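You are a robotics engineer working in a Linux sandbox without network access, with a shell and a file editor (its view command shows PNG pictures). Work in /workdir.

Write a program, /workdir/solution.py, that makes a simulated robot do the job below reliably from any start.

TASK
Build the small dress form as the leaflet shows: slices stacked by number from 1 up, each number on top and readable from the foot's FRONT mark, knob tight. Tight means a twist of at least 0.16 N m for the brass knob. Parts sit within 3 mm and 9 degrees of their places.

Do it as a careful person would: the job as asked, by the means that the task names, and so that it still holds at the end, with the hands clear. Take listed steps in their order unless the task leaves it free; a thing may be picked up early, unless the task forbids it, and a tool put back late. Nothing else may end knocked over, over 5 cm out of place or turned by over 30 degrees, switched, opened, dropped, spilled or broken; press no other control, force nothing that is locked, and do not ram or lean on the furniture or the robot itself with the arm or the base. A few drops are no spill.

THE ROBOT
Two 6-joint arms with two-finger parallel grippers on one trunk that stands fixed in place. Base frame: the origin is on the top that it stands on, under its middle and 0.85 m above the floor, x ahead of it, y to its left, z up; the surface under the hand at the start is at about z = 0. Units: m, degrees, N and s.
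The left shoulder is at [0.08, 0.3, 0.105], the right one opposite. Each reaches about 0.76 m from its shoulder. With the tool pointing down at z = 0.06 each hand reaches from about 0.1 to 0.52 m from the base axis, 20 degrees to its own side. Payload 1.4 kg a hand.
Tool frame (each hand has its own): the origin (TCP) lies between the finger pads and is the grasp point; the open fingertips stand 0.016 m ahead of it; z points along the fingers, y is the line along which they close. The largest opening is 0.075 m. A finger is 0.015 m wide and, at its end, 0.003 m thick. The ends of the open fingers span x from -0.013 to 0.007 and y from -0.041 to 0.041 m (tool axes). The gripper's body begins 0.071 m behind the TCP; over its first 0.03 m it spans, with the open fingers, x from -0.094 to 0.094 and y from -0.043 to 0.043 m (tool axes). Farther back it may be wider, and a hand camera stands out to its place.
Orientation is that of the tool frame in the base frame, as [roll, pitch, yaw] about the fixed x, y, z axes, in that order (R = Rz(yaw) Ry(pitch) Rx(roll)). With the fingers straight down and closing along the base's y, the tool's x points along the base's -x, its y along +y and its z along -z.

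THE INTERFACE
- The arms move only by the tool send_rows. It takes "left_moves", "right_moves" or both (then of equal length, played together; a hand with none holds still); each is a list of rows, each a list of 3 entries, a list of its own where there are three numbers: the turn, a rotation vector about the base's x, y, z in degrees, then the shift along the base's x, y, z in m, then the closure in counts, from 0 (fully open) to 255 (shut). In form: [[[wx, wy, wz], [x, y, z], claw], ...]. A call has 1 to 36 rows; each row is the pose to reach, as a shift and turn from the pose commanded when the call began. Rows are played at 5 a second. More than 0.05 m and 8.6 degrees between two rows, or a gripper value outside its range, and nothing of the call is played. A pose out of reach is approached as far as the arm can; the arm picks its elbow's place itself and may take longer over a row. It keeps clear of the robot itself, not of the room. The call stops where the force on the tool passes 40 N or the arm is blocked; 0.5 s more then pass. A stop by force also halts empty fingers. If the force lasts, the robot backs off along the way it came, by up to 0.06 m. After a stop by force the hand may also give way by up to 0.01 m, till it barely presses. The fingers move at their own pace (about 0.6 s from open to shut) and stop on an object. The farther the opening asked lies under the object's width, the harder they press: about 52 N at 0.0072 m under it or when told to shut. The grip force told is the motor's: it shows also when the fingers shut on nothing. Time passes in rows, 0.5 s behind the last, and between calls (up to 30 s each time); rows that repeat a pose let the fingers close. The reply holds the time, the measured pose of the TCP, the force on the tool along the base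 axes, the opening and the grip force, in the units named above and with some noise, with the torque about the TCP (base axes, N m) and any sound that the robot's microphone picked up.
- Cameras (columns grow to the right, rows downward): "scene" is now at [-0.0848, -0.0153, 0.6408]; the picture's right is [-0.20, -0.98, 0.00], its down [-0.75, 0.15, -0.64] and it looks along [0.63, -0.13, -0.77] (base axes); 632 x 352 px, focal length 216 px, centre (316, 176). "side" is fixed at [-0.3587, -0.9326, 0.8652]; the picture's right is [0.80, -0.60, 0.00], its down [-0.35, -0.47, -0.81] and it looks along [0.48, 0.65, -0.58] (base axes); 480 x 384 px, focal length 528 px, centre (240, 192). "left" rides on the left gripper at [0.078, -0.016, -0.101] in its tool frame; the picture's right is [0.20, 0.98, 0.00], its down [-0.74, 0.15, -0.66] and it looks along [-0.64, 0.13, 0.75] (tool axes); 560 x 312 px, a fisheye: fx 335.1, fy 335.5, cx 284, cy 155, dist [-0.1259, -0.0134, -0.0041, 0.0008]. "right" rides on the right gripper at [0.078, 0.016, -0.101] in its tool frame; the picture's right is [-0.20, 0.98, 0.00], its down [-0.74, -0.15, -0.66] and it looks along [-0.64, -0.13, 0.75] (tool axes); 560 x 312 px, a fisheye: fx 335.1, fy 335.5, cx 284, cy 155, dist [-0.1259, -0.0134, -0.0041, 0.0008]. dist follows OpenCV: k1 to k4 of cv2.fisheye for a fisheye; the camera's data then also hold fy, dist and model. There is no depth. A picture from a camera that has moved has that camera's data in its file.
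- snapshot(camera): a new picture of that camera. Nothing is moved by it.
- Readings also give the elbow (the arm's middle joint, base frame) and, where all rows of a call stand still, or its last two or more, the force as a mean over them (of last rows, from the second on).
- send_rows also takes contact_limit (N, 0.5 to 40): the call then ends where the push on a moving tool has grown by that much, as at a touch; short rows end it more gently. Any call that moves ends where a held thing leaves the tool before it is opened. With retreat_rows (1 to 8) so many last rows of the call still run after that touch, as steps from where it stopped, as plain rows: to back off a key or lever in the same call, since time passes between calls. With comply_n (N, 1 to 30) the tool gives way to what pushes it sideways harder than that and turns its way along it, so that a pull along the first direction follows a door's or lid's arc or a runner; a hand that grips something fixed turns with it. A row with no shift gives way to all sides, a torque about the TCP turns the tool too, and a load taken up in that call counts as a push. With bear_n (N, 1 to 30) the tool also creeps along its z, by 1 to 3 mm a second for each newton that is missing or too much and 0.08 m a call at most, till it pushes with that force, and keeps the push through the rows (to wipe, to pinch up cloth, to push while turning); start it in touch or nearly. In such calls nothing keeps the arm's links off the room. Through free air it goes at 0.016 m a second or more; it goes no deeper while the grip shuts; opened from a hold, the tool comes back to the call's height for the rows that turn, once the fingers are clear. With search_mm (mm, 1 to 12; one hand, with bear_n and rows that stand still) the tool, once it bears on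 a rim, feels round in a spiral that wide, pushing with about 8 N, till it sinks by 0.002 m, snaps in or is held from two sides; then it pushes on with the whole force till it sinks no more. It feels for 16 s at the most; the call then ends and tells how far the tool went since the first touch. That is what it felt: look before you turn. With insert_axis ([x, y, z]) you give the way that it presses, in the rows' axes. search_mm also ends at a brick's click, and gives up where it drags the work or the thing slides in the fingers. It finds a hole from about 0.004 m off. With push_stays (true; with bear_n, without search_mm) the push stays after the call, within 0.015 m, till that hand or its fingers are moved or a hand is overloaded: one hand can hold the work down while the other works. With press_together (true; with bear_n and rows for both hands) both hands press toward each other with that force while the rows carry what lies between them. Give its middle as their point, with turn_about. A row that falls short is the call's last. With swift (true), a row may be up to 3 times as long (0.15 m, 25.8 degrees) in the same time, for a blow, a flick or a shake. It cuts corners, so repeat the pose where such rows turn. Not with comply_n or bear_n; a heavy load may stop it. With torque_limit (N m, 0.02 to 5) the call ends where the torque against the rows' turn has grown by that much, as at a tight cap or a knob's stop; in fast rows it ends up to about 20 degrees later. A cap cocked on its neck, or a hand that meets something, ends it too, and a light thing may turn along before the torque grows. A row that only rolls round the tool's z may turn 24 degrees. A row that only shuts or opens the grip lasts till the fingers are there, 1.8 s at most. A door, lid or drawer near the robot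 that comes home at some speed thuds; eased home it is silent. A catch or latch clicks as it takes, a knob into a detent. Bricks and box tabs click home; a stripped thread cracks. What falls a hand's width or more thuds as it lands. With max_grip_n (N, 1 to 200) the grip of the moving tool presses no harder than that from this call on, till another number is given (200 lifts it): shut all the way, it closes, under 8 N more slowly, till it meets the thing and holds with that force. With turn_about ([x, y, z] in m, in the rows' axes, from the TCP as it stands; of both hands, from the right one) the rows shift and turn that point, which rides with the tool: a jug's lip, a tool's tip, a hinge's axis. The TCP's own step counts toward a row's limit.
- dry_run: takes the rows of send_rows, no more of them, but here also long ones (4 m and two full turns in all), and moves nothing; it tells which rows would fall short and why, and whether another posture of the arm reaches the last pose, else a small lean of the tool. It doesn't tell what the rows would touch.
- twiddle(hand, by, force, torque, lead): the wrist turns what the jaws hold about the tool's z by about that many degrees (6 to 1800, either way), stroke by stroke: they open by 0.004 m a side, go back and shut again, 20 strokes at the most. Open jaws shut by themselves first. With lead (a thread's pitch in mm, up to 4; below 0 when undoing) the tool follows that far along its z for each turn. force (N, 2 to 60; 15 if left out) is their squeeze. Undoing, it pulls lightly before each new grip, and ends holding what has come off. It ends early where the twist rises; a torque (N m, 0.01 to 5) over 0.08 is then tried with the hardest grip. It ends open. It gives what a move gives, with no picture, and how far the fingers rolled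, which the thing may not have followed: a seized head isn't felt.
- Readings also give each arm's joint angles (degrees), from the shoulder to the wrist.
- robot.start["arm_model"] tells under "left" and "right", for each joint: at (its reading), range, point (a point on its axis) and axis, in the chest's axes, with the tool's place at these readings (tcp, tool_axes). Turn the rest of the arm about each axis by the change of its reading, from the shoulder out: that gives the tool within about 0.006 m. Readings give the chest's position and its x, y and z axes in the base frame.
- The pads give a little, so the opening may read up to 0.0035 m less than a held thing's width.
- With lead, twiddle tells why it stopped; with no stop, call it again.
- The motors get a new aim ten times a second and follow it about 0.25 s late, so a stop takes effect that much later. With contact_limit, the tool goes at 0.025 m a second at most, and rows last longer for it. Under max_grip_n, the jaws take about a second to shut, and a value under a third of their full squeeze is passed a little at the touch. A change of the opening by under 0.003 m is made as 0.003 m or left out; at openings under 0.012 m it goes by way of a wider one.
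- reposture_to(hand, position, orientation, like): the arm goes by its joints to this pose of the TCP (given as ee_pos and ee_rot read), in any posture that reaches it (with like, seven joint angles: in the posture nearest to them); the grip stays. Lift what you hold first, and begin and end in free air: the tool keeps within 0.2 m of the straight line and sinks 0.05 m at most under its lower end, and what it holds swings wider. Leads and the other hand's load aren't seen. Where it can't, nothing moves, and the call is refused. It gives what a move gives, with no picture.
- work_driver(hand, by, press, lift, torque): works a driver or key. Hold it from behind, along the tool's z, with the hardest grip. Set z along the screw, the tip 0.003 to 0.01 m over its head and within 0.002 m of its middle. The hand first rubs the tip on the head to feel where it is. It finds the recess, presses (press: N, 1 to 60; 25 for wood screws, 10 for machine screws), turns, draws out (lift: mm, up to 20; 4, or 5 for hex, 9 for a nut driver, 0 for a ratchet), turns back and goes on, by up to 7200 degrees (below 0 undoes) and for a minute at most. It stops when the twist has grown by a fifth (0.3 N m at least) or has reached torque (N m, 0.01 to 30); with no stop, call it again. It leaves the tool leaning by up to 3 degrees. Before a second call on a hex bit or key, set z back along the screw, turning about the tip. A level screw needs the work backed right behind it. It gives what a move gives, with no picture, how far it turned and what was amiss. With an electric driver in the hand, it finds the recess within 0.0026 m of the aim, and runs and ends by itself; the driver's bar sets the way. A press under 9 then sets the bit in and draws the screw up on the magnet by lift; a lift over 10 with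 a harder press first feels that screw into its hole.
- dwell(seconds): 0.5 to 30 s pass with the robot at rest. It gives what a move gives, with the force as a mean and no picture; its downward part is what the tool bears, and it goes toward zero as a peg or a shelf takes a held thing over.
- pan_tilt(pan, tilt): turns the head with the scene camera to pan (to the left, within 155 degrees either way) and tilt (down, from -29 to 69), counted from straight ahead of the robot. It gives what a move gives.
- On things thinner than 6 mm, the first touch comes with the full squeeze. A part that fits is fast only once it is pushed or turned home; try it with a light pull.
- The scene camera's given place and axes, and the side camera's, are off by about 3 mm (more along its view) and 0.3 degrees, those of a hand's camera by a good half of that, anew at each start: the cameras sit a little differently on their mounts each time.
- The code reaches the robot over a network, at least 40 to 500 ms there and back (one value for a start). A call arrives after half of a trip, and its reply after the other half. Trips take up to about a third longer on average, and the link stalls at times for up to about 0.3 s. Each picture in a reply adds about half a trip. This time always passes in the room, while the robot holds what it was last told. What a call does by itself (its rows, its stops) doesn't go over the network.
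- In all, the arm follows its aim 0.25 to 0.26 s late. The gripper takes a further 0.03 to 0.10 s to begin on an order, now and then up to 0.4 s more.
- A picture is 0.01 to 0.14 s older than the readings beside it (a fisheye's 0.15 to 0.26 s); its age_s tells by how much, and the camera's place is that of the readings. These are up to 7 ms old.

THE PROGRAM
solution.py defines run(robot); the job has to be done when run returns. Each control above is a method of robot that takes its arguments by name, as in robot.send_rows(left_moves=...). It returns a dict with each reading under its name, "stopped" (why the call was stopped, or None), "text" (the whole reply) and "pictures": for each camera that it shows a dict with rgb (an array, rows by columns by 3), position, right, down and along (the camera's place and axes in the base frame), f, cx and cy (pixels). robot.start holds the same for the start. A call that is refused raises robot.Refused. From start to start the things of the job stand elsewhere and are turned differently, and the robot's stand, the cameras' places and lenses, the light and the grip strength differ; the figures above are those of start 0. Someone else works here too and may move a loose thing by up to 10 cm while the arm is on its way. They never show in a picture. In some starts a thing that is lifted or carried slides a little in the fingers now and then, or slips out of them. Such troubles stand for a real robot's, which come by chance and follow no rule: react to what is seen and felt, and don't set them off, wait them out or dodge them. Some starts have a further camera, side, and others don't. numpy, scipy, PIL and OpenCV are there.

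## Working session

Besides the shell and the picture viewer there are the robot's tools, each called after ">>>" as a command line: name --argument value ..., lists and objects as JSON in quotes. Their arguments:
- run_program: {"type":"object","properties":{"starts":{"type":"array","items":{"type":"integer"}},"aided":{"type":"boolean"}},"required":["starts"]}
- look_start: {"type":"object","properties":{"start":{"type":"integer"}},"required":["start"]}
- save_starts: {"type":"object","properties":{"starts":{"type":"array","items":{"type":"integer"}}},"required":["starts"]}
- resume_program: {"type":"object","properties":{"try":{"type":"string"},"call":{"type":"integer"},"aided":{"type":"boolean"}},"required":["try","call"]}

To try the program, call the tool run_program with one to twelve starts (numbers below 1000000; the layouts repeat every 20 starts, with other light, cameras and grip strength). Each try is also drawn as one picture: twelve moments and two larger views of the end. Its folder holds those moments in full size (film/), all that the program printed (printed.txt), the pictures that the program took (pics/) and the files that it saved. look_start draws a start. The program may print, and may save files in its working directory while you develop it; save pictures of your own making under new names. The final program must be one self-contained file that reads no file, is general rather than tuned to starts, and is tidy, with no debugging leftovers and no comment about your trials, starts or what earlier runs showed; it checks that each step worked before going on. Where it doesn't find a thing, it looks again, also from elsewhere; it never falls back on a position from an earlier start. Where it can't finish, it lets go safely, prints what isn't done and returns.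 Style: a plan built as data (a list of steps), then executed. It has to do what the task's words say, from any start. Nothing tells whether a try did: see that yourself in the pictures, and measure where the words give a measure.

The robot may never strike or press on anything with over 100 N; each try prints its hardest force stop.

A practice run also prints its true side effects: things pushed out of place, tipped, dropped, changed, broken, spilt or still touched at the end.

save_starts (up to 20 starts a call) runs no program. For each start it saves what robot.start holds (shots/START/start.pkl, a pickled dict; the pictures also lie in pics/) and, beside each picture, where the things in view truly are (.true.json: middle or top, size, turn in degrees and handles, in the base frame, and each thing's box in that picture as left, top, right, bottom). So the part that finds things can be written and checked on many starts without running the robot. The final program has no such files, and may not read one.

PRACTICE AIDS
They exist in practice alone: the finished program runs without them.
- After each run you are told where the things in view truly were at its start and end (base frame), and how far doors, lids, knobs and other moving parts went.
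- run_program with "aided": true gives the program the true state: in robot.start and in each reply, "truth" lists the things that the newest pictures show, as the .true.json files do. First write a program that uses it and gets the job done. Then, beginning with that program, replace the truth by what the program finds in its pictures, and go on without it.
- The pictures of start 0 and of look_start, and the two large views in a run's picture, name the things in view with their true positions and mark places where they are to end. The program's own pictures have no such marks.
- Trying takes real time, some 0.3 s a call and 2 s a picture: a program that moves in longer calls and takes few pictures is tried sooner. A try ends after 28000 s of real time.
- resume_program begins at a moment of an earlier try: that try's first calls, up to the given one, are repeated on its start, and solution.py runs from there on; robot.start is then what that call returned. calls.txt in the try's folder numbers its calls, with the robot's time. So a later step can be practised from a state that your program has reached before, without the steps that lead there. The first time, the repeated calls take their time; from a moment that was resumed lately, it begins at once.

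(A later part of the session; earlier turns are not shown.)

```bash
cd /workdir; cat src/30_calibration.py src/40_fitting.py src/45_finding.py
```

```text
# ---------------------------------------------------------------- calibration

POSE_SPREAD = np.r_[[0.0004] * 3, np.radians([0.08] * 3)]     # how well a camera follows the kinematics
ANCHOR_SPREAD = 0.0007                                        # how well the first reading tells the tool's place


def feature_tracks(views):
    """Features seen in three or more views, as arrays of view number, track number and ray."""
    sift, rays, marks = cv2.SIFT_create(1000, contrastThreshold=0.012), [], []
    for view in views:
        free = cv2.erode(view.free * (cv2.blur(view.rgb.max(2), (15, 15)) > 12), np.ones((5, 5)))
        keys, described = sift.detectAndCompute(cv2.cvtColor(view.rgb, cv2.COLOR_RGB2GRAY), free)
        rays.append(view.rays(np.array([key.pt for key in keys]) - 0.25))
        marks.append(np.sqrt(described / described.sum(1, keepdims=True)))
    first = np.cumsum([0] + [len(r) for r in rays])
    links = []
    for i, j in zip(*np.triu_indices(len(views), 1)):
        alike = marks[i] @ marks[j].T
        best = alike.argmax(1)
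        gaps = np.sqrt(np.maximum(1 - np.partition(alike, -2, axis=1)[:, -2:], 0))
        a = np.flatnonzero((gaps[:, 1] < 0.75 * gaps[:, 0]) & (alike.argmax(0)[best] == np.arange(len(best))))
        across = unit(np.cross(views[j].p - views[i].p, rays[i][a] @ views[i].R.T))
        a = a[np.abs((across * (rays[j][best[a]] @ views[j].R.T)).sum(1)) < 0.15]
        if len(a) < 15:
            continue
        flat = [ray[:, :2] / ray[:, 2:] for ray in (rays[i][a], rays[j][best[a]])]
        agree = cv2.findEssentialMat(*flat, np.eye(3), cv2.USAC_ACCURATE, 0.999, 0.003)[1]
        if agree is not None and agree.sum() >= max(14, 0.4 * len(a)):
            links.append(np.c_[first[i] + a, first[j] + best[a]][agree[:, 0] > 0])
    links = np.vstack(links)
    graph = sparse.coo_matrix((np.ones(len(links)), links.T), shape=(first[-1], first[-1]))
    track = connected_components(graph, directed=False)[1]
    seen_in = np.repeat(np.arange(len(views)), np.diff(first))
    size = np.bincount(track)
    distinct = np.bincount(np.unique(np.c_[track, seen_in], axis=0)[:, 0])
    keep = ((size >= 3) & (size == distinct))[track]
    return seen_in[keep], np.unique(track[keep], return_inverse=True)[1], np.vstack(rays)[keep]


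def summed(index, values):
    total = np.zeros((index.max() + 1,) + values.shape[1:])
    np.add.at(total, index, values)
    return total


def kinematic_terms(arm, views, errors):
    """How far views, first reading and errors are from what is expected, in spreads, view by view."""
    gaps = []
    for view in views:
        p, R = arm.camera(view.joints, errors)
        gaps.append(np.r_[view.p - p, rotvec(view.R @ R.T)] / POSE_SPREAD)
    anchor = arm.model.corrected(errors).forward(arm.anchor[0])[0] - arm.anchor[1] + [0.0005, 0, 0.0005]
    return np.r_[np.ravel(gaps), anchor / ANCHOR_SPREAD, (errors - ERROR_MEAN) / ERROR_SPREAD]


def calibrate(arm, views):
    """Fit the arm's errors and the views' poses to the features in them, by bundle adjustment."""
    seen, track, ray = feature_tracks(views)
    n, errors = len(views), arm.errors
    p, R = np.array([view.p for view in views]), np.array([view.R for view in views])
    way = np.einsum("nij,nj->ni", R[seen], ray)
    off_ray = 1.001 * np.eye(3) - way[:, :, None] * way[:, None, :]
    points = np.linalg.solve(summed(track, off_ray), summed(track, off_ray @ (p[seen] + 0.6 * way)[..., None]))[..., 0]
    first = unit(np.cross(ray, [0, 1.0, 0]))
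    across = np.stack([first, np.cross(ray, first)], 1) * views[0].f[0]
    for step in range(32):
        distance = np.linalg.norm(points[track] - p[seen], axis=1)
        way = (points[track] - p[seen]) / distance[:, None]
        basis = across @ R[seen].transpose(0, 2, 1)
        miss = np.einsum("nij,nj->ni", basis, way)
        ahead = np.einsum("nij,nj,ni->n", R[seen], ray, way) > 0
        blur = max(0.5, 20 * 0.8 ** step)
        weight = ahead / (0.64 * (blur ** 2 + (miss ** 2).sum(1)))
        by_point = basis @ (np.eye(3) - way[:, :, None] * way[:, None, :]) / distance[:, None, None]
        by_camera = np.concatenate([-by_point, basis @ skew(way)], 2)
        point_t, camera_t = (d.transpose(0, 2, 1) * weight[:, None, None] for d in (by_point, by_camera))
        point_h, point_g = summed(track, point_t @ by_point), summed(track, point_t @ miss[..., None])
        point_h += np.eye(3) * (3 / ((points - p.mean(0)) ** 2).sum(1))[:, None, None]
        inverse = np.linalg.inv(point_h)
        mixed = np.zeros((len(points), n, 6, 3))
        mixed[track, seen] = camera_t @ by_point
        mixed = mixed.reshape(len(points), 6 * n, 3)
        reduced = mixed @ inverse

        gaps = kinematic_terms(arm, views, errors)
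        if step % 8 == 0:
            by_error = [kinematic_terms(arm, views, errors + 0.01 * e) - gaps for e in np.eye(len(errors))]
            slope = np.c_[np.eye(len(gaps), 6 * n) / np.tile(POSE_SPREAD, n), 100 * np.transpose(by_error)]
        trust = np.ones(len(gaps))
        trust[:6 * n] = np.repeat(1 / np.sqrt(1 + (gaps[:6 * n].reshape(n, 6) ** 2).mean(1) / 2), 6)
        h, g = slope.T @ (trust[:, None] * slope), slope.T @ (trust * gaps)
        h[:6 * n, :6 * n] -= np.tensordot(reduced, mixed, ([0, 2], [0, 2]))
        g[:6 * n] -= (reduced @ point_g).sum(0)[:, 0]
        for i in range(n):
            own, mine = slice(6 * i, 6 * i + 6), seen == i
            h[own, own] += (camera_t[mine] @ by_camera[mine]).sum(0)
            g[own] += (camera_t[mine] @ miss[mine, :, None]).sum(0)[:, 0]
        change = -np.linalg.solve(h, g)
        points = points - (inverse @ (point_g + (change[:6 * n] @ mixed)[..., None]))[..., 0]
        errors, change = errors + change[6 * n:], change[:6 * n].reshape(n, 6)
        p, R = p + change[:, :3], Rotation.from_rotvec(change[:, 3:]).as_matrix() @ R
        for view, place, axes in zip(views, p, R):
            view.p, view.R = place, axes
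    arm.correct(errors)
    return np.linalg.inv(h)[6 * n:, 6 * n:], np.sum(np.linalg.norm(miss, axis=1) < 1)




# ---------------------------------------------------------------- shapes, and fitting them to edges

HOLE = 0.0125
STUD = 0.0145
QUARTERS = yawed(np.arange(4) * 90.0)

# How far a fit may shift (m) and turn (radians) a thing about the base's axes.
UPRIGHT = [0.01, 0.01, 0.004, 0, 0, 0.2]
ANY_WAY = [0.01, 0.01, 0.01, 0.15, 0.15, 0.2]


def rim(length, width, centre, eye):
    """Points on a level ellipse, its directions there, and how far the wall under them faces the eye."""
    angle = np.linspace(0, 2 * np.pi, 40, endpoint=False)
    points = np.c_[length * np.cos(angle), width * np.sin(angle), 0 * angle] / 2 + centre
    along = unit(np.c_[-length * np.sin(angle), width * np.cos(angle), 0 * angle])
    return points, along, (np.cross(along, UP) * unit(eye - points)).sum(1)


def flanks(points, facing, depths):
    """The two upright edges under a rim at which its wall turns away from the eye."""
    turning = np.flatnonzero((facing > 0) != np.roll(facing > 0, 1))
    turning -= np.abs(facing[turning - 1]) < np.abs(facing[turning])
    lines = (points[turning, None] - np.array(depths)[:, None] * UP).reshape(-1, 3)
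    return lines, np.tile(UP, (len(lines), 1)), np.full(len(lines), facing.max() > 0.5)


class Thing:
    """An oval or round disc with a square hole. p is the middle of the hole's top, x the long axis.

    The disc's own middle lies bulge along y from the hole and its top boss under the hole's; mark is
    where its lettering is.
    """

    def __init__(self, name, size, bulge=0.0, boss=0.0, mark=None, weight=0.2):
        self.name, self.size, self.bulge, self.boss, self.mark = name, np.array(size), bulge, boss, mark
        self.weight = weight
        self.p, self.R = np.zeros(3), np.eye(3)

    def at(self, p, R):
        other = copy.copy(self)
        other.p, other.R = p, R
        return other

    def moved(self, p, R):
        """A copy turned by R and then shifted by p."""
        return self.at(p + R @ self.p, R @ self.R)

    def changed(self, step):
        return self.at(self.p + step[:3], turn(step[3:]) @ self.R)

    def middle(self):
        return self.p + self.R @ [0, self.bulge, -self.boss - self.size[2] / 2]

    def bottom(self):
        return self.p - self.R[:, 2] * (self.boss + self.size[2])

    def round(self):
        return self.size[0] == self.size[1]

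    def period(self):
        """The least turn about its axis after which the thing is the same again."""
        return 90.0 if self.round() else 360.0 if self.mark else 180.0

    def tilt(self):
        return np.degrees(np.arccos(min(self.R[2, 2], 1)))

    def gape(self):
        """How wide the fingers open around the thing."""
        return min(self.size[1] + 0.018 + self.size[2] * np.sin(np.radians(self.tilt())) / 2, OPEN)

    def balls(self):
        """Balls (x, y, z, radius) in a row that cover the thing."""
        length, width, height = self.size
        row = np.linspace(-1, 1, 3)[:, None] * self.R[:, 0] * (length - width) / 2
        return np.c_[self.middle() + row, np.full(3, width / 2)]

    def posts(self):
        """Upright cylinders (x, y, radius, top) that cover the thing."""
        balls = self.balls()
        return np.c_[balls[:, [0, 1, 3]], np.full(len(balls), self.p[2] - self.boss)]

    def edges(self, eye):
        """Groups of points on edges, the edges' directions and which of them show, in the thing's axes."""
        points, along, facing = rim(*self.size[:2], [0, self.bulge, -self.boss], eye)
        return Hole.edges(self, eye) + [(points, along, (facing > 0.15) | (unit(eye)[2] > 0.06)),
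                                        (points - self.size[2] * UP, along, facing > 0.15),
                                        flanks(points, facing, np.arange(0.002, self.size[2] - 0.001, 0.001))]

    def outline(self, eye):
        points, ways, shown = map(np.concatenate, zip(*self.edges((eye - self.p) @ self.R)))
        return self.p + points @ self.R.T, ways @ self.R.T, shown


class Hole(Thing):
    """The mouth of a square hole alone."""

    def edges(self, eye):
        side = np.c_[np.full(4, 0.5), np.linspace(-0.3, 0.3, 4), np.zeros(4)] * HOLE
        return [(side @ quarter.T, np.tile(quarter[:, 1], (4, 1)), np.full(4, unit(eye)[2] > 0.2))
                for quarter in QUARTERS]


class Knob(Thing):
    """A fluted drum with a narrower flat top, on a narrower hub."""

    def edges(self, eye):
        top, along, _ = rim(0.024, 0.024, 0, eye)
        drum, _, facing = rim(0.029, 0.029, 0, eye)
        hub, _, hub_facing = rim(0.0195, 0.0195, -0.0235 * UP, eye)
        edges = [(top, along, np.full(len(top), eye[2] > 0)), (drum - 0.003 * UP, along, np.abs(facing + 0.05) < 0.2),
                 (drum - 0.016 * UP, along, facing > 0.15), flanks(drum, facing, np.arange(0.005, 0.016, 0.001))]
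        if unit(eye)[2] < 0.4:
            edges += [(hub, along, hub_facing > 0.15), flanks(hub, hub_facing, np.arange(-0.005, 0, 0.0005))]
        return edges


class Spine(Thing):
    """The square rod. p is the middle of its shoulder, on which the stud stands; bare is how much of it
    shows, and parts are what it carries, placed in its own axes."""

    bare, parts = 0.2, ()

    def balls(self):
        return np.c_[self.p + np.linspace(STUD, -self.size[2], 14)[:, None] * self.R[:, 2], np.full(14, 0.012)]

    def posts(self):
        return np.array([[self.p[0], self.p[1], 0.01, self.p[2] + STUD]])

    def edges(self, eye):
        down = np.arange(0.004, self.bare, 0.004)[:, None] * -UP
        rod = [(corner + down, np.tile(UP, (len(down), 1)), np.full(len(down), (corner * (eye - corner) > 0).sum() == 1))
               for corner in QUARTERS @ (self.size * [0.5, 0.5, 0])]
        tip, along, facing = rim(0.0055, 0.0055, STUD * UP, eye)
        stud = [flanks(tip, facing, np.arange(0.001, 0.013, 0.001)), (tip, along, facing < -0.93)]
        side = np.c_[np.full(6, 0.5), np.linspace(-0.35, 0.35, 6), np.full(6, -1.0)] * self.size
        end = [(side @ quarter.T, np.tile(quarter[:, 1], (6, 1)), np.full(6, self.bare > 0.25 and unit(eye) @ quarter[:, 0] > 0.2))
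               for quarter in QUARTERS]
        return rod + stud + end + [part.outline(eye) for part in self.parts[-2:]]


class Pile(Thing):
    """Parts that lie on each other, on one upright axis and turned alike."""

    def __init__(self, parts):
        super().__init__("pile", parts[-1].size)
        self.p, self.R = parts[-1].p, parts[-1].R
        self.parts = [part.at((part.p[2] - self.p[2]) * UP, np.eye(3)) for part in parts]

    def edges(self, eye):
        return [part.outline(eye) for part in self.parts]


def edge_near(view, pixels, normals, reach):
    """Offset along each normal of the clearest edge within reach pixels, and its contrast."""
    offsets = np.arange(-reach - 1.5, reach + 1.6, 0.5)
    lines = pixels[:, None] + offsets[:, None] * normals[:, None]
    aside = normals[:, None, ::-1] * [1, -1]
    profile = sum(view.sample(lines + shift * aside) for shift in (-1, 0, 1)) / 3
    contrast = np.linalg.norm(profile[:, 4:] - profile[:, :-4], axis=2)
    offsets = offsets[2:-2]
    peak = (contrast[:, 1:-1] >= contrast[:, :-2]) & (contrast[:, 1:-1] >= contrast[:, 2:])
    best = (peak * np.sqrt(contrast[:, 1:-1]) * np.exp(-0.5 * (offsets[1:-1] / reach) ** 2)).argmax(1) + 1
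    before, at, after = (contrast[np.arange(len(best)), best + i] for i in (-1, 0, 1))
    fine = 0.25 * (after - before) / np.maximum(2 * at - before - after, 1e-6)
    return offsets[best] + np.clip(fine, -0.25, 0.25), at * peak.any(1)


def compare(thing, views, reach):
    """For each point of a thing's outline in the views: the pixels to the nearest edge, that edge's
    contrast, and by how many pixels the point follows each shift and turn of the thing."""
    rows = [np.zeros((0, 8))]
    for view in views:
        points, ways, shown = thing.outline(view.p)
        shown &= view.sees(points)
        if shown.sum() >= 8:
            points, ways = points[shown], ways[shown]
            pixels = view.project(points)
            rates = (view.project(points[:, None] + 1e-5 * np.eye(3)) - pixels[:, None]) / 1e-5
            normals = unit(np.einsum("ni,nij->nj", ways, rates))[:, ::-1] * [1, -1]
            by_shift = np.einsum("nij,nj->ni", rates, normals)
            rows.append(np.c_[(*edge_near(view, pixels, normals, reach), by_shift, np.cross(points - thing.p, by_shift))])
    rows = np.vstack(rows)
    return rows[:, 0], rows[:, 1], rows[:, 2:]


def fit(thing, views, spread, reaches=(6, 4, 3, 2, 2)):
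    """A copy of a thing moved onto its edges in the views, with the share of its outline that they support."""
    spread, total = np.maximum(spread, 1e-7), np.zeros(6)
    for reach in reaches:
        miss, contrast, slope = compare(thing.changed(total), views, reach)
        step = np.zeros(6)
        for scale in reach * np.array([1, 0.5, 0.3, 0.2]):
            weight = np.minimum(contrast / 25, 1) / (1 + ((miss - slope @ step) / scale) ** 2) / 0.5 ** 2
            step = np.linalg.solve(slope.T @ (weight[:, None] * slope) + np.diag(spread ** -2),
                                   slope.T @ (weight * miss) - total / spread ** 2)
        total += step
    fitted = thing.changed(total)
    fitted.support = np.sum((np.abs(miss - slope @ step) < 0.9) & (contrast > 8)) / max(len(miss), 14)
    return fitted


def locate(thing, view, spread, asides=range(-8, 9, 2), ups=(-3, 0, 3)):
    """The best fit in one view of a thing that may be so many millimetres to the side or higher."""
    across = unit(np.cross(thing.p - view.p, UP))
    starts = [thing.changed(np.r_[aside * across + up * UP, 0, 0, 0] / 1e3) for aside, up in zip(*combinations(asides, ups))]
    scale = (np.abs(asides).max() * np.array([1, 1, 0]) + np.abs(ups).max() * UP + 2) / 1e3
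    return max((fit(start, [view], spread, (4, 3, 2, 2)) for start in starts),
               key=lambda guess: guess.support - 0.1 * np.sum(((guess.p - thing.p) / scale) ** 2))


def triangulated(views, point, offsets):
    """An offset near a point, from what each view tells of it across its line of sight."""
    across = np.array([np.eye(3) - np.outer(ray, ray) for ray in unit(point - np.array([view.p for view in views]))])
    return np.linalg.solve(across.sum(0) + 1e-3 * np.eye(3), np.einsum("nij,nj->i", across, offsets))


# ---------------------------------------------------------------- finding the parts

# Length, width and bulge of the slices in mm, from number 1 up.
SLICES = [(90, 58, 1), (87, 56, 2), (82, 54, 2), (75, 50, 1), (69, 46, 0), (62, 42, 0), (65, 49, -1),
          (72, 53, -2), (78, 58, -4), (80, 54, -2), (86, 48, 0), (94, 42, 1), (68, 34, 1)]
FOOT = Thing("foot", [0.156, 0.116, 0.018], boss=0.018, mark=[0, -0.038])
SPINE = Spine("spine", [0.012, 0.012, 0.253], weight=1.4)
KNOB = Knob("knob", [0.029, 0.029, 0.0235], weight=0.9)
STACK = [Thing("column", [0.032, 0.032, 0.030]), Thing("hem", [0.096, 0.059, 0.009]),
         *[Thing("slice %d" % (i + 1), [length / 1e3, width / 1e3, 0.012], bulge / 1e3, mark=[0.017, 0])
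           for i, (length, width, bulge) in enumerate(SLICES)],
         Thing("neck", [0.026, 0.026, 0.020]), Thing("cap", [0.033, 0.033, 0.009])]
MAT = 0.008
PITCH = 0.002


def level_grid(low, high, pitch, z):
    xs, ys = (np.arange(a, b, pitch) for a, b in zip(low, high))
    return np.stack(np.broadcast_arrays(xs[:, None], ys, z), -1)


def mosaic(views, points):
    """Logarithms of the colours on a grid of points, from the views that see them best; and where any does."""
    total, weights = 0, 1e-9
    for view in views:
        weight = view.quality(points)[..., None] ** 2
        total = total + weight * np.log(view.sample(view.project(points)) + 8)
        weights = weights + weight
    return (total / weights).astype(np.float32), cv2.erode(weights[..., 0], np.ones((13, 13))) > 1e-4


def ring_mean(image, inner, outer):
    radius = np.hypot(*np.mgrid[-8:9, -8:9]) * PITCH
    ring = (radius >= inner) & (radius <= outer)
    return cv2.filter2D(image, -1, ring / ring.sum())


def peaks(scores, grids, least, most):
    """The points of level grids at which the scores peak, the highest first."""
    scores, grids = np.array(scores), np.array(grids)
    best = scores.max(0)
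    i, j = np.nonzero((best == cv2.dilate(best, np.ones((9, 9)))) & (best > least))
    return grids[scores.argmax(0)[i, j], i, j][np.argsort(-best[i, j])[:most]]


def spots(views, low, high):
    """Places that look like a hole, dark in an even ring, and places that look like brass."""
    grids, holes, brass = [level_grid(low, high, PITCH, z) for z in np.arange(0.01, 0.06, 0.009)], [], []
    for grid in grids:
        colour, seen = mosaic(views, grid)
        grey = colour.mean(2)
        around = ring_mean(grey, 0.0095, 0.012)
        uneven = np.sqrt(np.maximum(ring_mean(grey ** 2, 0.0095, 0.012) - around ** 2, 0))
        holes.append(seen * (around - uneven - ring_mean(grey, 0, 0.005)))
        brass.append(seen * ring_mean(colour @ np.float32([-0.5, 1.5, -1]), 0, 0.014))
    return peaks(holes, grids, 0.3, 45), peaks(brass[1:3], grids[1:3], 0.4, 3)


def best_views(views, point, count=8):
    quality = np.array([view.quality(point[None])[0] for view in views])
    return [views[i] for i in np.argsort(-quality)[:count] if quality[i] > 0]


def lettering(thing, views):
    """How much the brightness varies where the thing's lettering should be."""
    patch = level_grid(np.subtract(thing.mark, 0.007), np.add(thing.mark, 0.007), 0.001, -thing.boss)
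    return mosaic(views, thing.p + patch @ thing.R.T)[0].mean(2).std()


def readable(thing, views):
    """A thing, turned end for end if its lettering is on the other side."""
    ways = [thing, thing.at(thing.p, thing.R @ QUARTERS[2])]
    return max(ways, key=lambda way: lettering(way, views)) if thing.mark else thing


def support_of(thing, views):
    miss, contrast, _ = compare(thing, views, 3)
    return np.sum(np.exp(-0.25 * miss ** 2) * (contrast > 8)) / max(len(miss), 14)


def parts_around(hole, views):
    """The parts whose outlines best go with a hole, fitted."""
    axes = (yawed(yaw_of(hole.R)) if hole.tilt() < 9 else hole.R) @ QUARTERS
    guesses = [part.at(hole.p, R) for part in [FOOT] + STACK for R in axes[:4 if part.bulge else 2]]
    guesses = [guess for guess in guesses if -0.008 < guess.bottom()[2] < 0.03 and (guess.round() or guess.tilt() < 20)]
    guesses.sort(key=lambda guess: -support_of(guess, views[:4]))
    spread = UPRIGHT if hole.tilt() < 4 else ANY_WAY
    return [fit(readable(guess, views), views, spread, (4, 3, 2, 2)) for guess in guesses[:4]]


def recognise(views, low, high):
    """The parts with a hole, and the knob, that the views show between two corners, by name."""
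    holes, brass = spots(views, low, high)
    fits = []
    for spot in holes:
        near = best_views(views, spot)
        hole = max((fit(Hole("hole", [HOLE] * 3).at(spot, yawed(yaw)), near, ANY_WAY) for yaw in (0.0, 30.0, 60.0)),
                   key=lambda hole: hole.support)
        if hole.support > 0.4:
            fits += parts_around(hole, near)
    for spot in brass:
        fits += [fit(KNOB.at(spot * [1, 1, 0] + z * UP, np.eye(3)), best_views(views, spot), UPRIGHT, (8, 6, 4, 3, 2, 2))
                 for z in (0.024, 0.032)]
    found = {}
    for part in sorted(fits, key=lambda part: -part.support):
        taken = any(np.linalg.norm(part.p - other.p) < 0.015 for other in found.values())
        if part.support > 0.5 and part.name not in found and not taken:
            found[part.name] = part
    return found


def find_spine(views, low, high):
    """The spine standing between two corners: even between two upright edges, from wherever it is seen."""
    grid, total, weights = level_grid(low, high, 0.003, 0.0), 0, 12
    axis = grid[..., None, :] + np.linspace(0.06, 0.16, 6)[:, None] * UP
    for view in views:
        across = unit(np.cross(axis - view.p, UP))
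        colours = [view.sample(view.project(axis + aside * across).reshape(len(grid), -1, 2)).reshape(axis.shape)
                   for aside in (-0.011, -0.0035, 0.0035, 0.011)]
        left, within, right = np.sqrt(np.linalg.norm(np.diff(colours, axis=0), axis=-1))
        seen = view.sees(axis)
        total, weights = total + (seen * (np.minimum(left, right) - within)).sum(2), weights + seen.sum(2)
    guesses = [SPINE.at(spot + (MAT + SPINE.size[2]) * UP, yawed(yaw))
               for spot in peaks([total / weights], [grid], 0, 4) for yaw in (0.0, 30.0, 60.0)]
    fits = [fit(guess, views, [0.005, 0.005, 0, 0.005, 0.005, 0.2]) for guess in guesses]
    return max((spine for spine in fits if spine.support > 0.65), key=lambda spine: spine.support, default=None)
```

```bash
cd /workdir; cat src/50_planning.py src/60_handling.py
```

```text
# ---------------------------------------------------------------- free paths

EFFORT = np.array([1.0, 1.0, 1.0, 0.6, 0.6, 0.4])       # how much a degree of each joint counts on a path
BODY = [[0.0, 0.0, 0.05, 0.7], [0.06, 0.3, 0.075, 0.18], [0.06, -0.3, 0.075, 0.18]]     # neck and shoulders, as posts
BENCH = np.array([[-0.15, -0.47], [0.52, 0.49]])        # corners of the work area; things may stand around it
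HEADROOM = 0.42                                         # above this, the arms may leave the work area
FLOOR = 0.035                                           # paths stay above whatever lies on the bench
CORNERS = [[0.43, y, 0.12, 0.3] for y in (-0.48, 0.48)]  # left alone until they have been looked at


class Space:
    """What the arms keep clear of: the bench, the things on it, the surroundings and each other."""

    def __init__(self, bot):
        self.bot, self.things, self.unknown = bot, {}, CORNERS
        self.chance = np.random.default_rng(0)

    def other(self, arm):
        return self.bot.right if arm is self.bot.left else self.bot.left

    def gaps(self, points, but=()):
        """From each point to the nearest thing or to the surroundings."""
        posts = np.vstack(BODY + self.unknown + [thing.posts() for name, thing in self.things.items() if name not in but])
        aside = np.linalg.norm(points[..., None, :2] - posts[:, :2], axis=-1) - posts[:, 2]
        above = points[..., None, 2] - posts[:, 3]
        to_posts = np.where((aside > 0) & (above > 0), np.hypot(aside, above), np.maximum(aside, above)).min(-1)
        inside = np.minimum(points[..., :2] - BENCH[0], BENCH[1] - points[..., :2]).min(-1)
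        return np.minimum(to_posts, np.maximum(inside + 0.02, points[..., 2] - HEADROOM))

    def clearance(self, arm, qs, width=None, but=(), floor=FLOOR):
        """The least gap at each set of joint angles."""
        centres, radii = arm.balls(np.atleast_2d(qs), arm.width() if width is None else width)
        other = self.other(arm)
        theirs, their_radii = other.balls(other.aim[None], other.width())
        to_other = (np.linalg.norm(centres[:, :, None] - theirs[0], axis=3) - their_radii).min(2) - 0.02
        return (np.min([self.gaps(centres, but), to_other, centres[..., 2] - floor], 0) - radii).min(1)

    def room_at(self, arm, p, R, **how):
        """Joint angles and clearances of many tool poses; minus one for those out of reach."""
        qs, gaps = arm.true.solve(p, R), np.full(len(p), -1.0)
        reached = arm.room(qs) > 4
        if reached.any():
            gaps[reached] = self.clearance(arm, qs[reached], **how)
        return qs, gaps

    def route(self, arm, goal, margin):
        """A free path to joint angles, from two random trees that grow toward each other; None if they do not meet."""
        ends = np.array([arm.aim, goal])
        at_ends = self.clearance(arm, ends) - 0.003

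        def toward(a, b):
            """The free part of a straight path, and whether that is all of it."""
            qs = np.linspace(a, b, int(np.abs((b - a) * EFFORT).max() / 2) + 2)
            away = np.linalg.norm((qs[:, None] - ends) * EFFORT, axis=2)
            free = self.clearance(arm, qs) > np.minimum(margin, (at_ends + 0.0006 * away).min(1))
            return qs[:None if free.all() else max(free.argmin(), 1)], free.all()

        def grow(tree, target):
            path = min(tree, key=lambda path: np.linalg.norm((path[-1] - target) * EFFORT))
            qs, arrived = toward(path[-1], target)
            tree.append(np.vstack([path, qs[1:]]))
            return arrived

        trees, target = [[ends[:1]], [ends[1:]]], goal
        for attempt in range(300):
            first, second = trees[attempt % 2], trees[1 - attempt % 2]
            grow(first, target)
            if grow(second, first[-1][-1]):
                break
            target = ends[0] + self.chance.uniform(-0.2, 1.2) * (goal - ends[0])
            target = np.clip(target + self.chance.normal(size=6) * self.chance.uniform(5, 35), *arm.range)
        else:
            return None
        path = np.vstack([trees[0][-1], trees[1][-1][::-1]])
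        for _ in range(40 * (attempt > 0)):
            a, b = np.sort(self.chance.integers(len(path), size=2))
            qs, arrived = toward(path[a], path[b])
            path = np.vstack([path[:a], qs, path[b + 1:]]) if arrived else path
        return path

    def travel(self, arm, goal, settle=False):
        arm.trim = np.zeros(6)
        for margin in (0.025, 0.014):
            path = self.route(arm, goal, margin)
            if path is not None:
                return arm.follow([*path[2:-1:2], goal], settle)
        note("stuck", arm.aim, goal, self.clearance(arm, np.array([arm.aim, goal])))
        raise Trouble("no free path for the %s arm" % arm.name)

    def reach(self, arm, p, R, settle=False):
        q = arm.true.solve(p, R)
        if arm.room(q) < 1:
            raise Trouble("the %s hand cannot reach" % arm.name)
        self.travel(arm, q, settle)

    def park(self, arm):
        p, R = np.array([0.27, 0.3 * arm.side, 0.17]), tool(0.0, 10.0)
        if np.linalg.norm(arm.pose()[0] - p) > 0.03:
            self.reach(arm, p, R)

    def peer(self, arm, point, heading, leans):
        """A close view of a point, from as near to a heading as the hand has room."""
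        swing, lean, far = combinations([0, 10, -10, 20, -20, 30, -30, 45, -45, 90, -90, 180], leans, [0.075, 0.1, 0.13])
        R = tool(heading + swing, lean)
        qs, gaps = self.room_at(arm, point + 0.02 * R[..., 0] - far[:, None] * R[..., 2], R)
        self.travel(arm, qs[np.argmax(np.minimum(gaps, 0.015))])
        return arm.look()

    def vantages(self, arm, points, count):
        """Postures from which the camera sees the points steeply, closely and from all sides."""
        eye, need, chosen = copy.copy(arm.eye), np.ones(len(points)), []
        for sector in np.linspace(-1, 1, count) * min(100, 18 * count):
            targets = points[self.chance.choice(len(points), 300, p=need / need.sum())]
            swing, lean, roll, far = self.chance.uniform([-35, -30, -0.3, 0.16], [35, 20, 0.3, 0.28], (300, 4)).T
            R = tool(arm.true.azimuth(targets) + sector + swing, lean) @ turn(roll[:, None] * [1, 0, 0])
            p = targets - R @ arm.mount[0] - far[:, None] * (R @ unit(np.array([-0.4, 0, 1])))
            qs, gaps = self.room_at(arm, p, R)
            options = []
            for q in qs[gaps > 0.03][:40]:
                eye.p, eye.R = arm.camera(q, arm.errors)
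                options.append((eye.quality(points), q))
            if options:
                quality, q = max(options, key=lambda option: option[0] @ need)
                need = need * (1 - 0.7 * quality)
                chosen.append(q)
        return chosen


# ---------------------------------------------------------------- looking for things and moving them

SIDES = {"left": ([0.13, -0.08], [0.47, 0.49]), "right": ([0.13, -0.49], [0.47, 0.06])}
PATCHES = np.array([[x, y] for x in (0.2, 0.38) for y in (-0.38, -0.13, 0.13, 0.38)])
BLOCK = Thing("block", [0.05, 0.05, 0.05])      # in which the spine stands at first
LEANING_VIEWS = [(0.03, 30, (0, 45, 90)), (0.05, 55, (90, 45, 0)), (0.17, 55, (0, 45, 90)), (0.29, 55, (90, 45, 10))]
RISE = 0.05             # how far above its place a thing is carried to and from
SPARE_PLACES = np.array([[x, y, MAT] for x in (0.24, 0.31, 0.38) for y in (-0.36, -0.29, -0.22, 0.22, 0.29, 0.36)])


def grasp_of(thing, heading, lean, depth):
    """Tool poses in a thing's own axes, with the fingertips so deep under its top."""
    angle = np.radians(lean)
    tips = 0.016 * np.cos(angle) + 0.007 * np.abs(np.sin(angle))
    behind = 0.008 * np.sin(angle)
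    return [0, thing.bulge, 0] + (tips - depth)[..., None] * UP - behind[..., None] * ahead(heading), tool(heading, lean)


def rising(R):
    """The way up that keeps between the fingers' planes."""
    return unit(UP - R[..., 1] * R[..., 2:, 1])


class Bench(Space):
    """Knows where the things are, and moves the loose ones about."""

    def __init__(self, bot):
        super().__init__(bot)
        self.fixed, self.lost = {"foot", "block"}, {}

    def arm_for(self, p):
        return self.bot.left if p[1] > 0 else self.bot.right

    def look_over(self, arm, low, high, count):
        self.park(self.other(arm))
        arm.grip(OPEN)
        views = []
        for q in self.vantages(arm, level_grid(low, high, 0.03, 0.02).reshape(-1, 3), count):
            self.travel(arm, q)
            views.append(arm.look())
        return views

    def remember(self, views, low, high):
        """Note what views show between two corners."""
        found, held = recognise(views, low, high), [arm.held.name for arm in self.bot.arms if arm.held is not None]
        spine = None if "spine" in [*self.things, *held] else find_spine(views, low, high)
        if spine is not None:
            self.things.update(spine=spine, block=BLOCK.at(spine.p * [1, 1, 0] + BLOCK.size[2] * UP, np.eye(3)))
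            self.unknown = []
        for name, thing in found.items():
            taken = any(np.linalg.norm((thing.p - other.p) * [1, 1, 2]) < 0.015 for other in self.things.values() if other.name != name)
            if not taken and name not in held and (name not in self.things or name not in self.fixed and thing.support > 0.7):
                self.things[name] = thing
        note("found", {name: round(float(thing.support), 2) for name, thing in found.items()})

    def survey(self, side):
        """Calibrate an arm on its side of the bench, with the foot's underside as the common zero, and see what is there."""
        arm, (low, high) = getattr(self.bot, side), SIDES[side]
        views = self.look_over(arm, low, high, 16)
        leaning = [self.peer(arm, np.array([0.3, 0.0, z]), -arm.side * heading, [lean])
                   for z, lean, headings in LEANING_VIEWS for heading in headings]
        calibrate(arm, views + leaning)
        views += leaning[:3]
        foot = recognise(views, [0.15, -0.15], [0.42, 0.12]).get("foot")
        if foot is None:
            raise Trouble("the foot was not found")
        shift = self.things.get("foot", foot).p * [1, 1, 0] - foot.bottom()
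        arm.correct(arm.errors + np.r_[np.zeros(12), shift * 1e3, 0, 0])
        for view in views:
            view.p = view.p + shift
        self.things.setdefault("foot", foot.moved(shift, np.eye(3)))
        self.remember(views, low, high)
        note("survey", side, arm.errors, "shift", shift * 1e3, "foot", foot.p * 1e3, yaw_of(foot.R), foot.support)

    def search(self, name):
        """Look for a thing around its last place, then patch by patch."""
        if name in self.things:
            self.lost[name] = self.things.pop(name).p
        last = self.lost.get(name, PATCHES[4])[:2]
        for middle in [last, *sorted(PATCHES, key=lambda patch: np.linalg.norm(patch - last))]:
            low, high = np.maximum(middle - 0.13, [0.1, -0.49]), np.minimum(middle + 0.13, [0.49, 0.49])
            self.remember(self.look_over(self.arm_for(middle), low, high, 6), low, high)
            if name in self.things:
                return
        raise Trouble("the %s was not found" % name)

    def relook(self, arm, name, heading):
        """Look at a loose thing from just above it; if it has gone, find it again and give False."""
        thing = self.things[name]
        self.park(self.other(arm))
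        arm.grip(OPEN)
        views = [self.peer(arm, thing.p, heading, [0, 20, -15])]
        spread = [0.01, 0.01, 0.002, 0, 0, 0.2] if thing.tilt() < 4 else [0.004, 0.004, 0.002, 0.05, 0.05, 0.1]
        seen = max((fit(thing, views, spread, reaches) for reaches in ((12, 8, 5, 3, 2, 2), (5, 3, 2, 2))),
                   key=lambda guess: guess.support)
        note("relook", name, "%.2f" % seen.support, seen.p * 1e3, "%.1f" % yaw_of(seen.R), "by", (seen.p - thing.p) * 1e3, thing=seen)
        if seen.support < 0.6:
            self.search(name)
            return False
        self.things[name] = readable(seen, views)
        return self.things[name].R[:, 0] @ thing.R[:, 0] > 0

    def take(self, arm, name, grasp):
        """Pick a thing up with the tool at a pose given in the thing's axes."""
        thing = self.things[name]
        p, R = thing.p + thing.R @ grasp[0], thing.R @ grasp[1]
        arm.grip(thing.gape())
        self.reach(arm, p + RISE * rising(R), R)
        arm.way_out = p + RISE * rising(R), R
        arm.move(p, R, step=0.008, settle=True)
        note("at", name, (arm.pose()[0] - p) * 1e3)
        if arm.gap() > 0.004:
            raise Trouble("the fingers did not get around the %s" % name)
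        self.grip(arm, name)
        self.back_off(arm)

    def grip(self, arm, name):
        """Shut the fingers on a thing, which they centre and square up."""
        thing = self.things[name]
        if abs(arm.grip(0, rows=4) + 0.001 - thing.size[1]) > 0.004:
            raise Trouble("the fingers missed the %s" % name)
        held = arm.hold(thing)
        note("grip", name, arm.width(), held.p * 1e3)
        square = turn(np.cross(held.R[:, 2], unit(held.R[:, 2] * [1, 0, 1])))
        arm.held = held.moved(held.middle() * [1, 0, 1] - square @ held.middle(), square)
        arm.origin, arm.load = self.things.pop(name), thing.weight

    def back_off(self, arm):
        way_out, arm.way_out = arm.way_out, None
        arm.move(*way_out, step=0.012)

    def gauge(self, arm):
        """See how far a thing has slid up or down in the fingers."""
        thing = arm.carried()
        seen = locate(thing, arm.look(), [0.0003, 0.0003, 0.002, 0.003, 0.003, 0.003], [0], range(-9, 5))
        note("gauge", seen.name, "%.2f" % seen.support, (seen.p - thing.p) * 1e3, thing=seen)
        if seen.support > 0.62:
            arm.hold(thing.moved((seen.p - thing.p) * UP, np.eye(3)))

    def release(self, arm):
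        """Open the fingers and give what they held, placed on the bench."""
        thing = arm.carried()
        arm.held, arm.load = None, 0.0
        arm.follow([arm.joints()])
        arm.grip(thing.gape())
        return thing

    def put(self, arm, goal):
        """Set what a hand holds down so that it lies like goal."""
        self.reach(arm, *arm.holding(goal.p + RISE * UP, goal.R))
        arm.way_out = arm.holding(goal.p + RISE * UP, goal.R)
        arm.move(*arm.holding(goal.p + 0.005 * UP, goal.R), step=0.01, settle=True)
        levels = np.arange(-0.004, -goal.bottom()[2] - 0.009, -0.004)
        level = arm.lower(lambda level: arm.holding(goal.p + level * UP, goal.R), levels, 0.003)
        thing = self.release(arm)
        note("put", goal.name, (thing.p - goal.p) * 1e3)
        self.things[goal.name] = goal.at(np.r_[thing.p[:2], goal.p[2] + level * (level < -0.005)], goal.R)
        self.back_off(arm)

    def transfer(self, arm, thing, p, yaw):
        """The roomiest grasp by which an arm can set a thing upright at p, turned as near to yaw as may be.

        Gives its merit, the grasp and the thing as it would then lie. A tall thing that leans may also be
        taken with level fingers, which right it as they shut.
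        """
        leaning = thing.tilt() > 8
        headings, leans, righting = combinations(np.arange(0, 360, 15 if thing.round() else 180), [0, 15, 30, 42, -15, -28],
                                                 [0, 1] if leaning and thing.size[2] > 0.015 else [0])
        at, axes = grasp_of(thing, headings, leans, min(thing.size[2] - 0.002, 0.016))
        roll = turn(-(righting * (ahead(headings + 90) @ thing.R[2]))[:, None] * ahead(headings))
        middle = -thing.size[2] / 2 * UP
        picks, turns = middle + np.einsum("nij,nj->ni", roll, at - middle), roll @ axes
        how = dict(width=thing.gape(), but=[thing.name])

        def gaps(p, R, floor):
            heights = [(0, -1), (RISE / 2, -1), (RISE, -1), (0, floor - 0.008)]
            return np.min([self.room_at(arm, p + rise * rising(R), R, floor=z, **how)[1] for rise, z in heights], 0)

        picking = gaps(thing.p + picks @ thing.R.T, thing.R @ turns, 0.002 if leaning else thing.bottom()[2])
        merits = np.minimum(picking, 0.008) - 4e-5 * np.abs(leans) - 0.001 * righting
        best = np.argsort(-merits)[:24]
        options = []
        for miss in np.arange(0, 360, 15.0):
            R, off = yawed(yaw + miss), abs(wrap(miss, thing.period()))
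            putting = gaps(p + at[best] @ R.T, R @ axes[best], p[2] - thing.size[2])
            total = merits[best] + np.minimum(putting - 0.005, 0) - 0.006 * (off > 0) - 4e-5 * off
            i = best[np.argmax(total)]
            options.append((total.max(), (picks[i], turns[i]), thing.at(p, R)))
        return max(options, key=lambda option: option[0])

    def carry(self, name, p, yaw):
        """Move a thing to p with whichever arm suits, turning it toward yaw; from an awkward place, to a better one first."""
        thing, near = self.things[name], self.arm_for(self.things[name].p)
        spare = sorted(SPARE_PLACES[self.gaps(SPARE_PLACES, [name]) > thing.size[0] / 2 + 0.01] + thing.size[2] * UP,
                       key=lambda place: np.linalg.norm(place - thing.p))
        options = []
        for arm, place, cost in [(near, p, 0), (self.other(near), p, 0), *[(near, place, 0.008) for place in spare[:4]]]:
            self.park(self.other(arm))
            merit, grasp, goal = self.transfer(arm, thing, place, yaw)
            options.append((merit - cost, arm, grasp, goal))
            if merit > -0.012:
                break
        merit, arm, grasp, goal = max(options, key=lambda option: option[0])
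        if merit < -0.03:
            raise Trouble("no way to take hold of the %s" % name)
        heading = yaw_of(self.things[name].R @ grasp[1]) + 180
        note("carry", name, arm.name, "merit %.1f" % (merit * 1e3), "heading %.0f" % wrap(heading), "lean %.0f" % -np.degrees(np.arcsin((self.things[name].R @ grasp[1])[2, 0])), "roll %.0f" % np.degrees(np.arcsin((self.things[name].R @ grasp[1])[2, 1])), "to yaw %.0f" % yaw_of(goal.R))
        if self.relook(arm, name, heading):
            self.take(arm, name, grasp)
            self.put(arm, goal)
```

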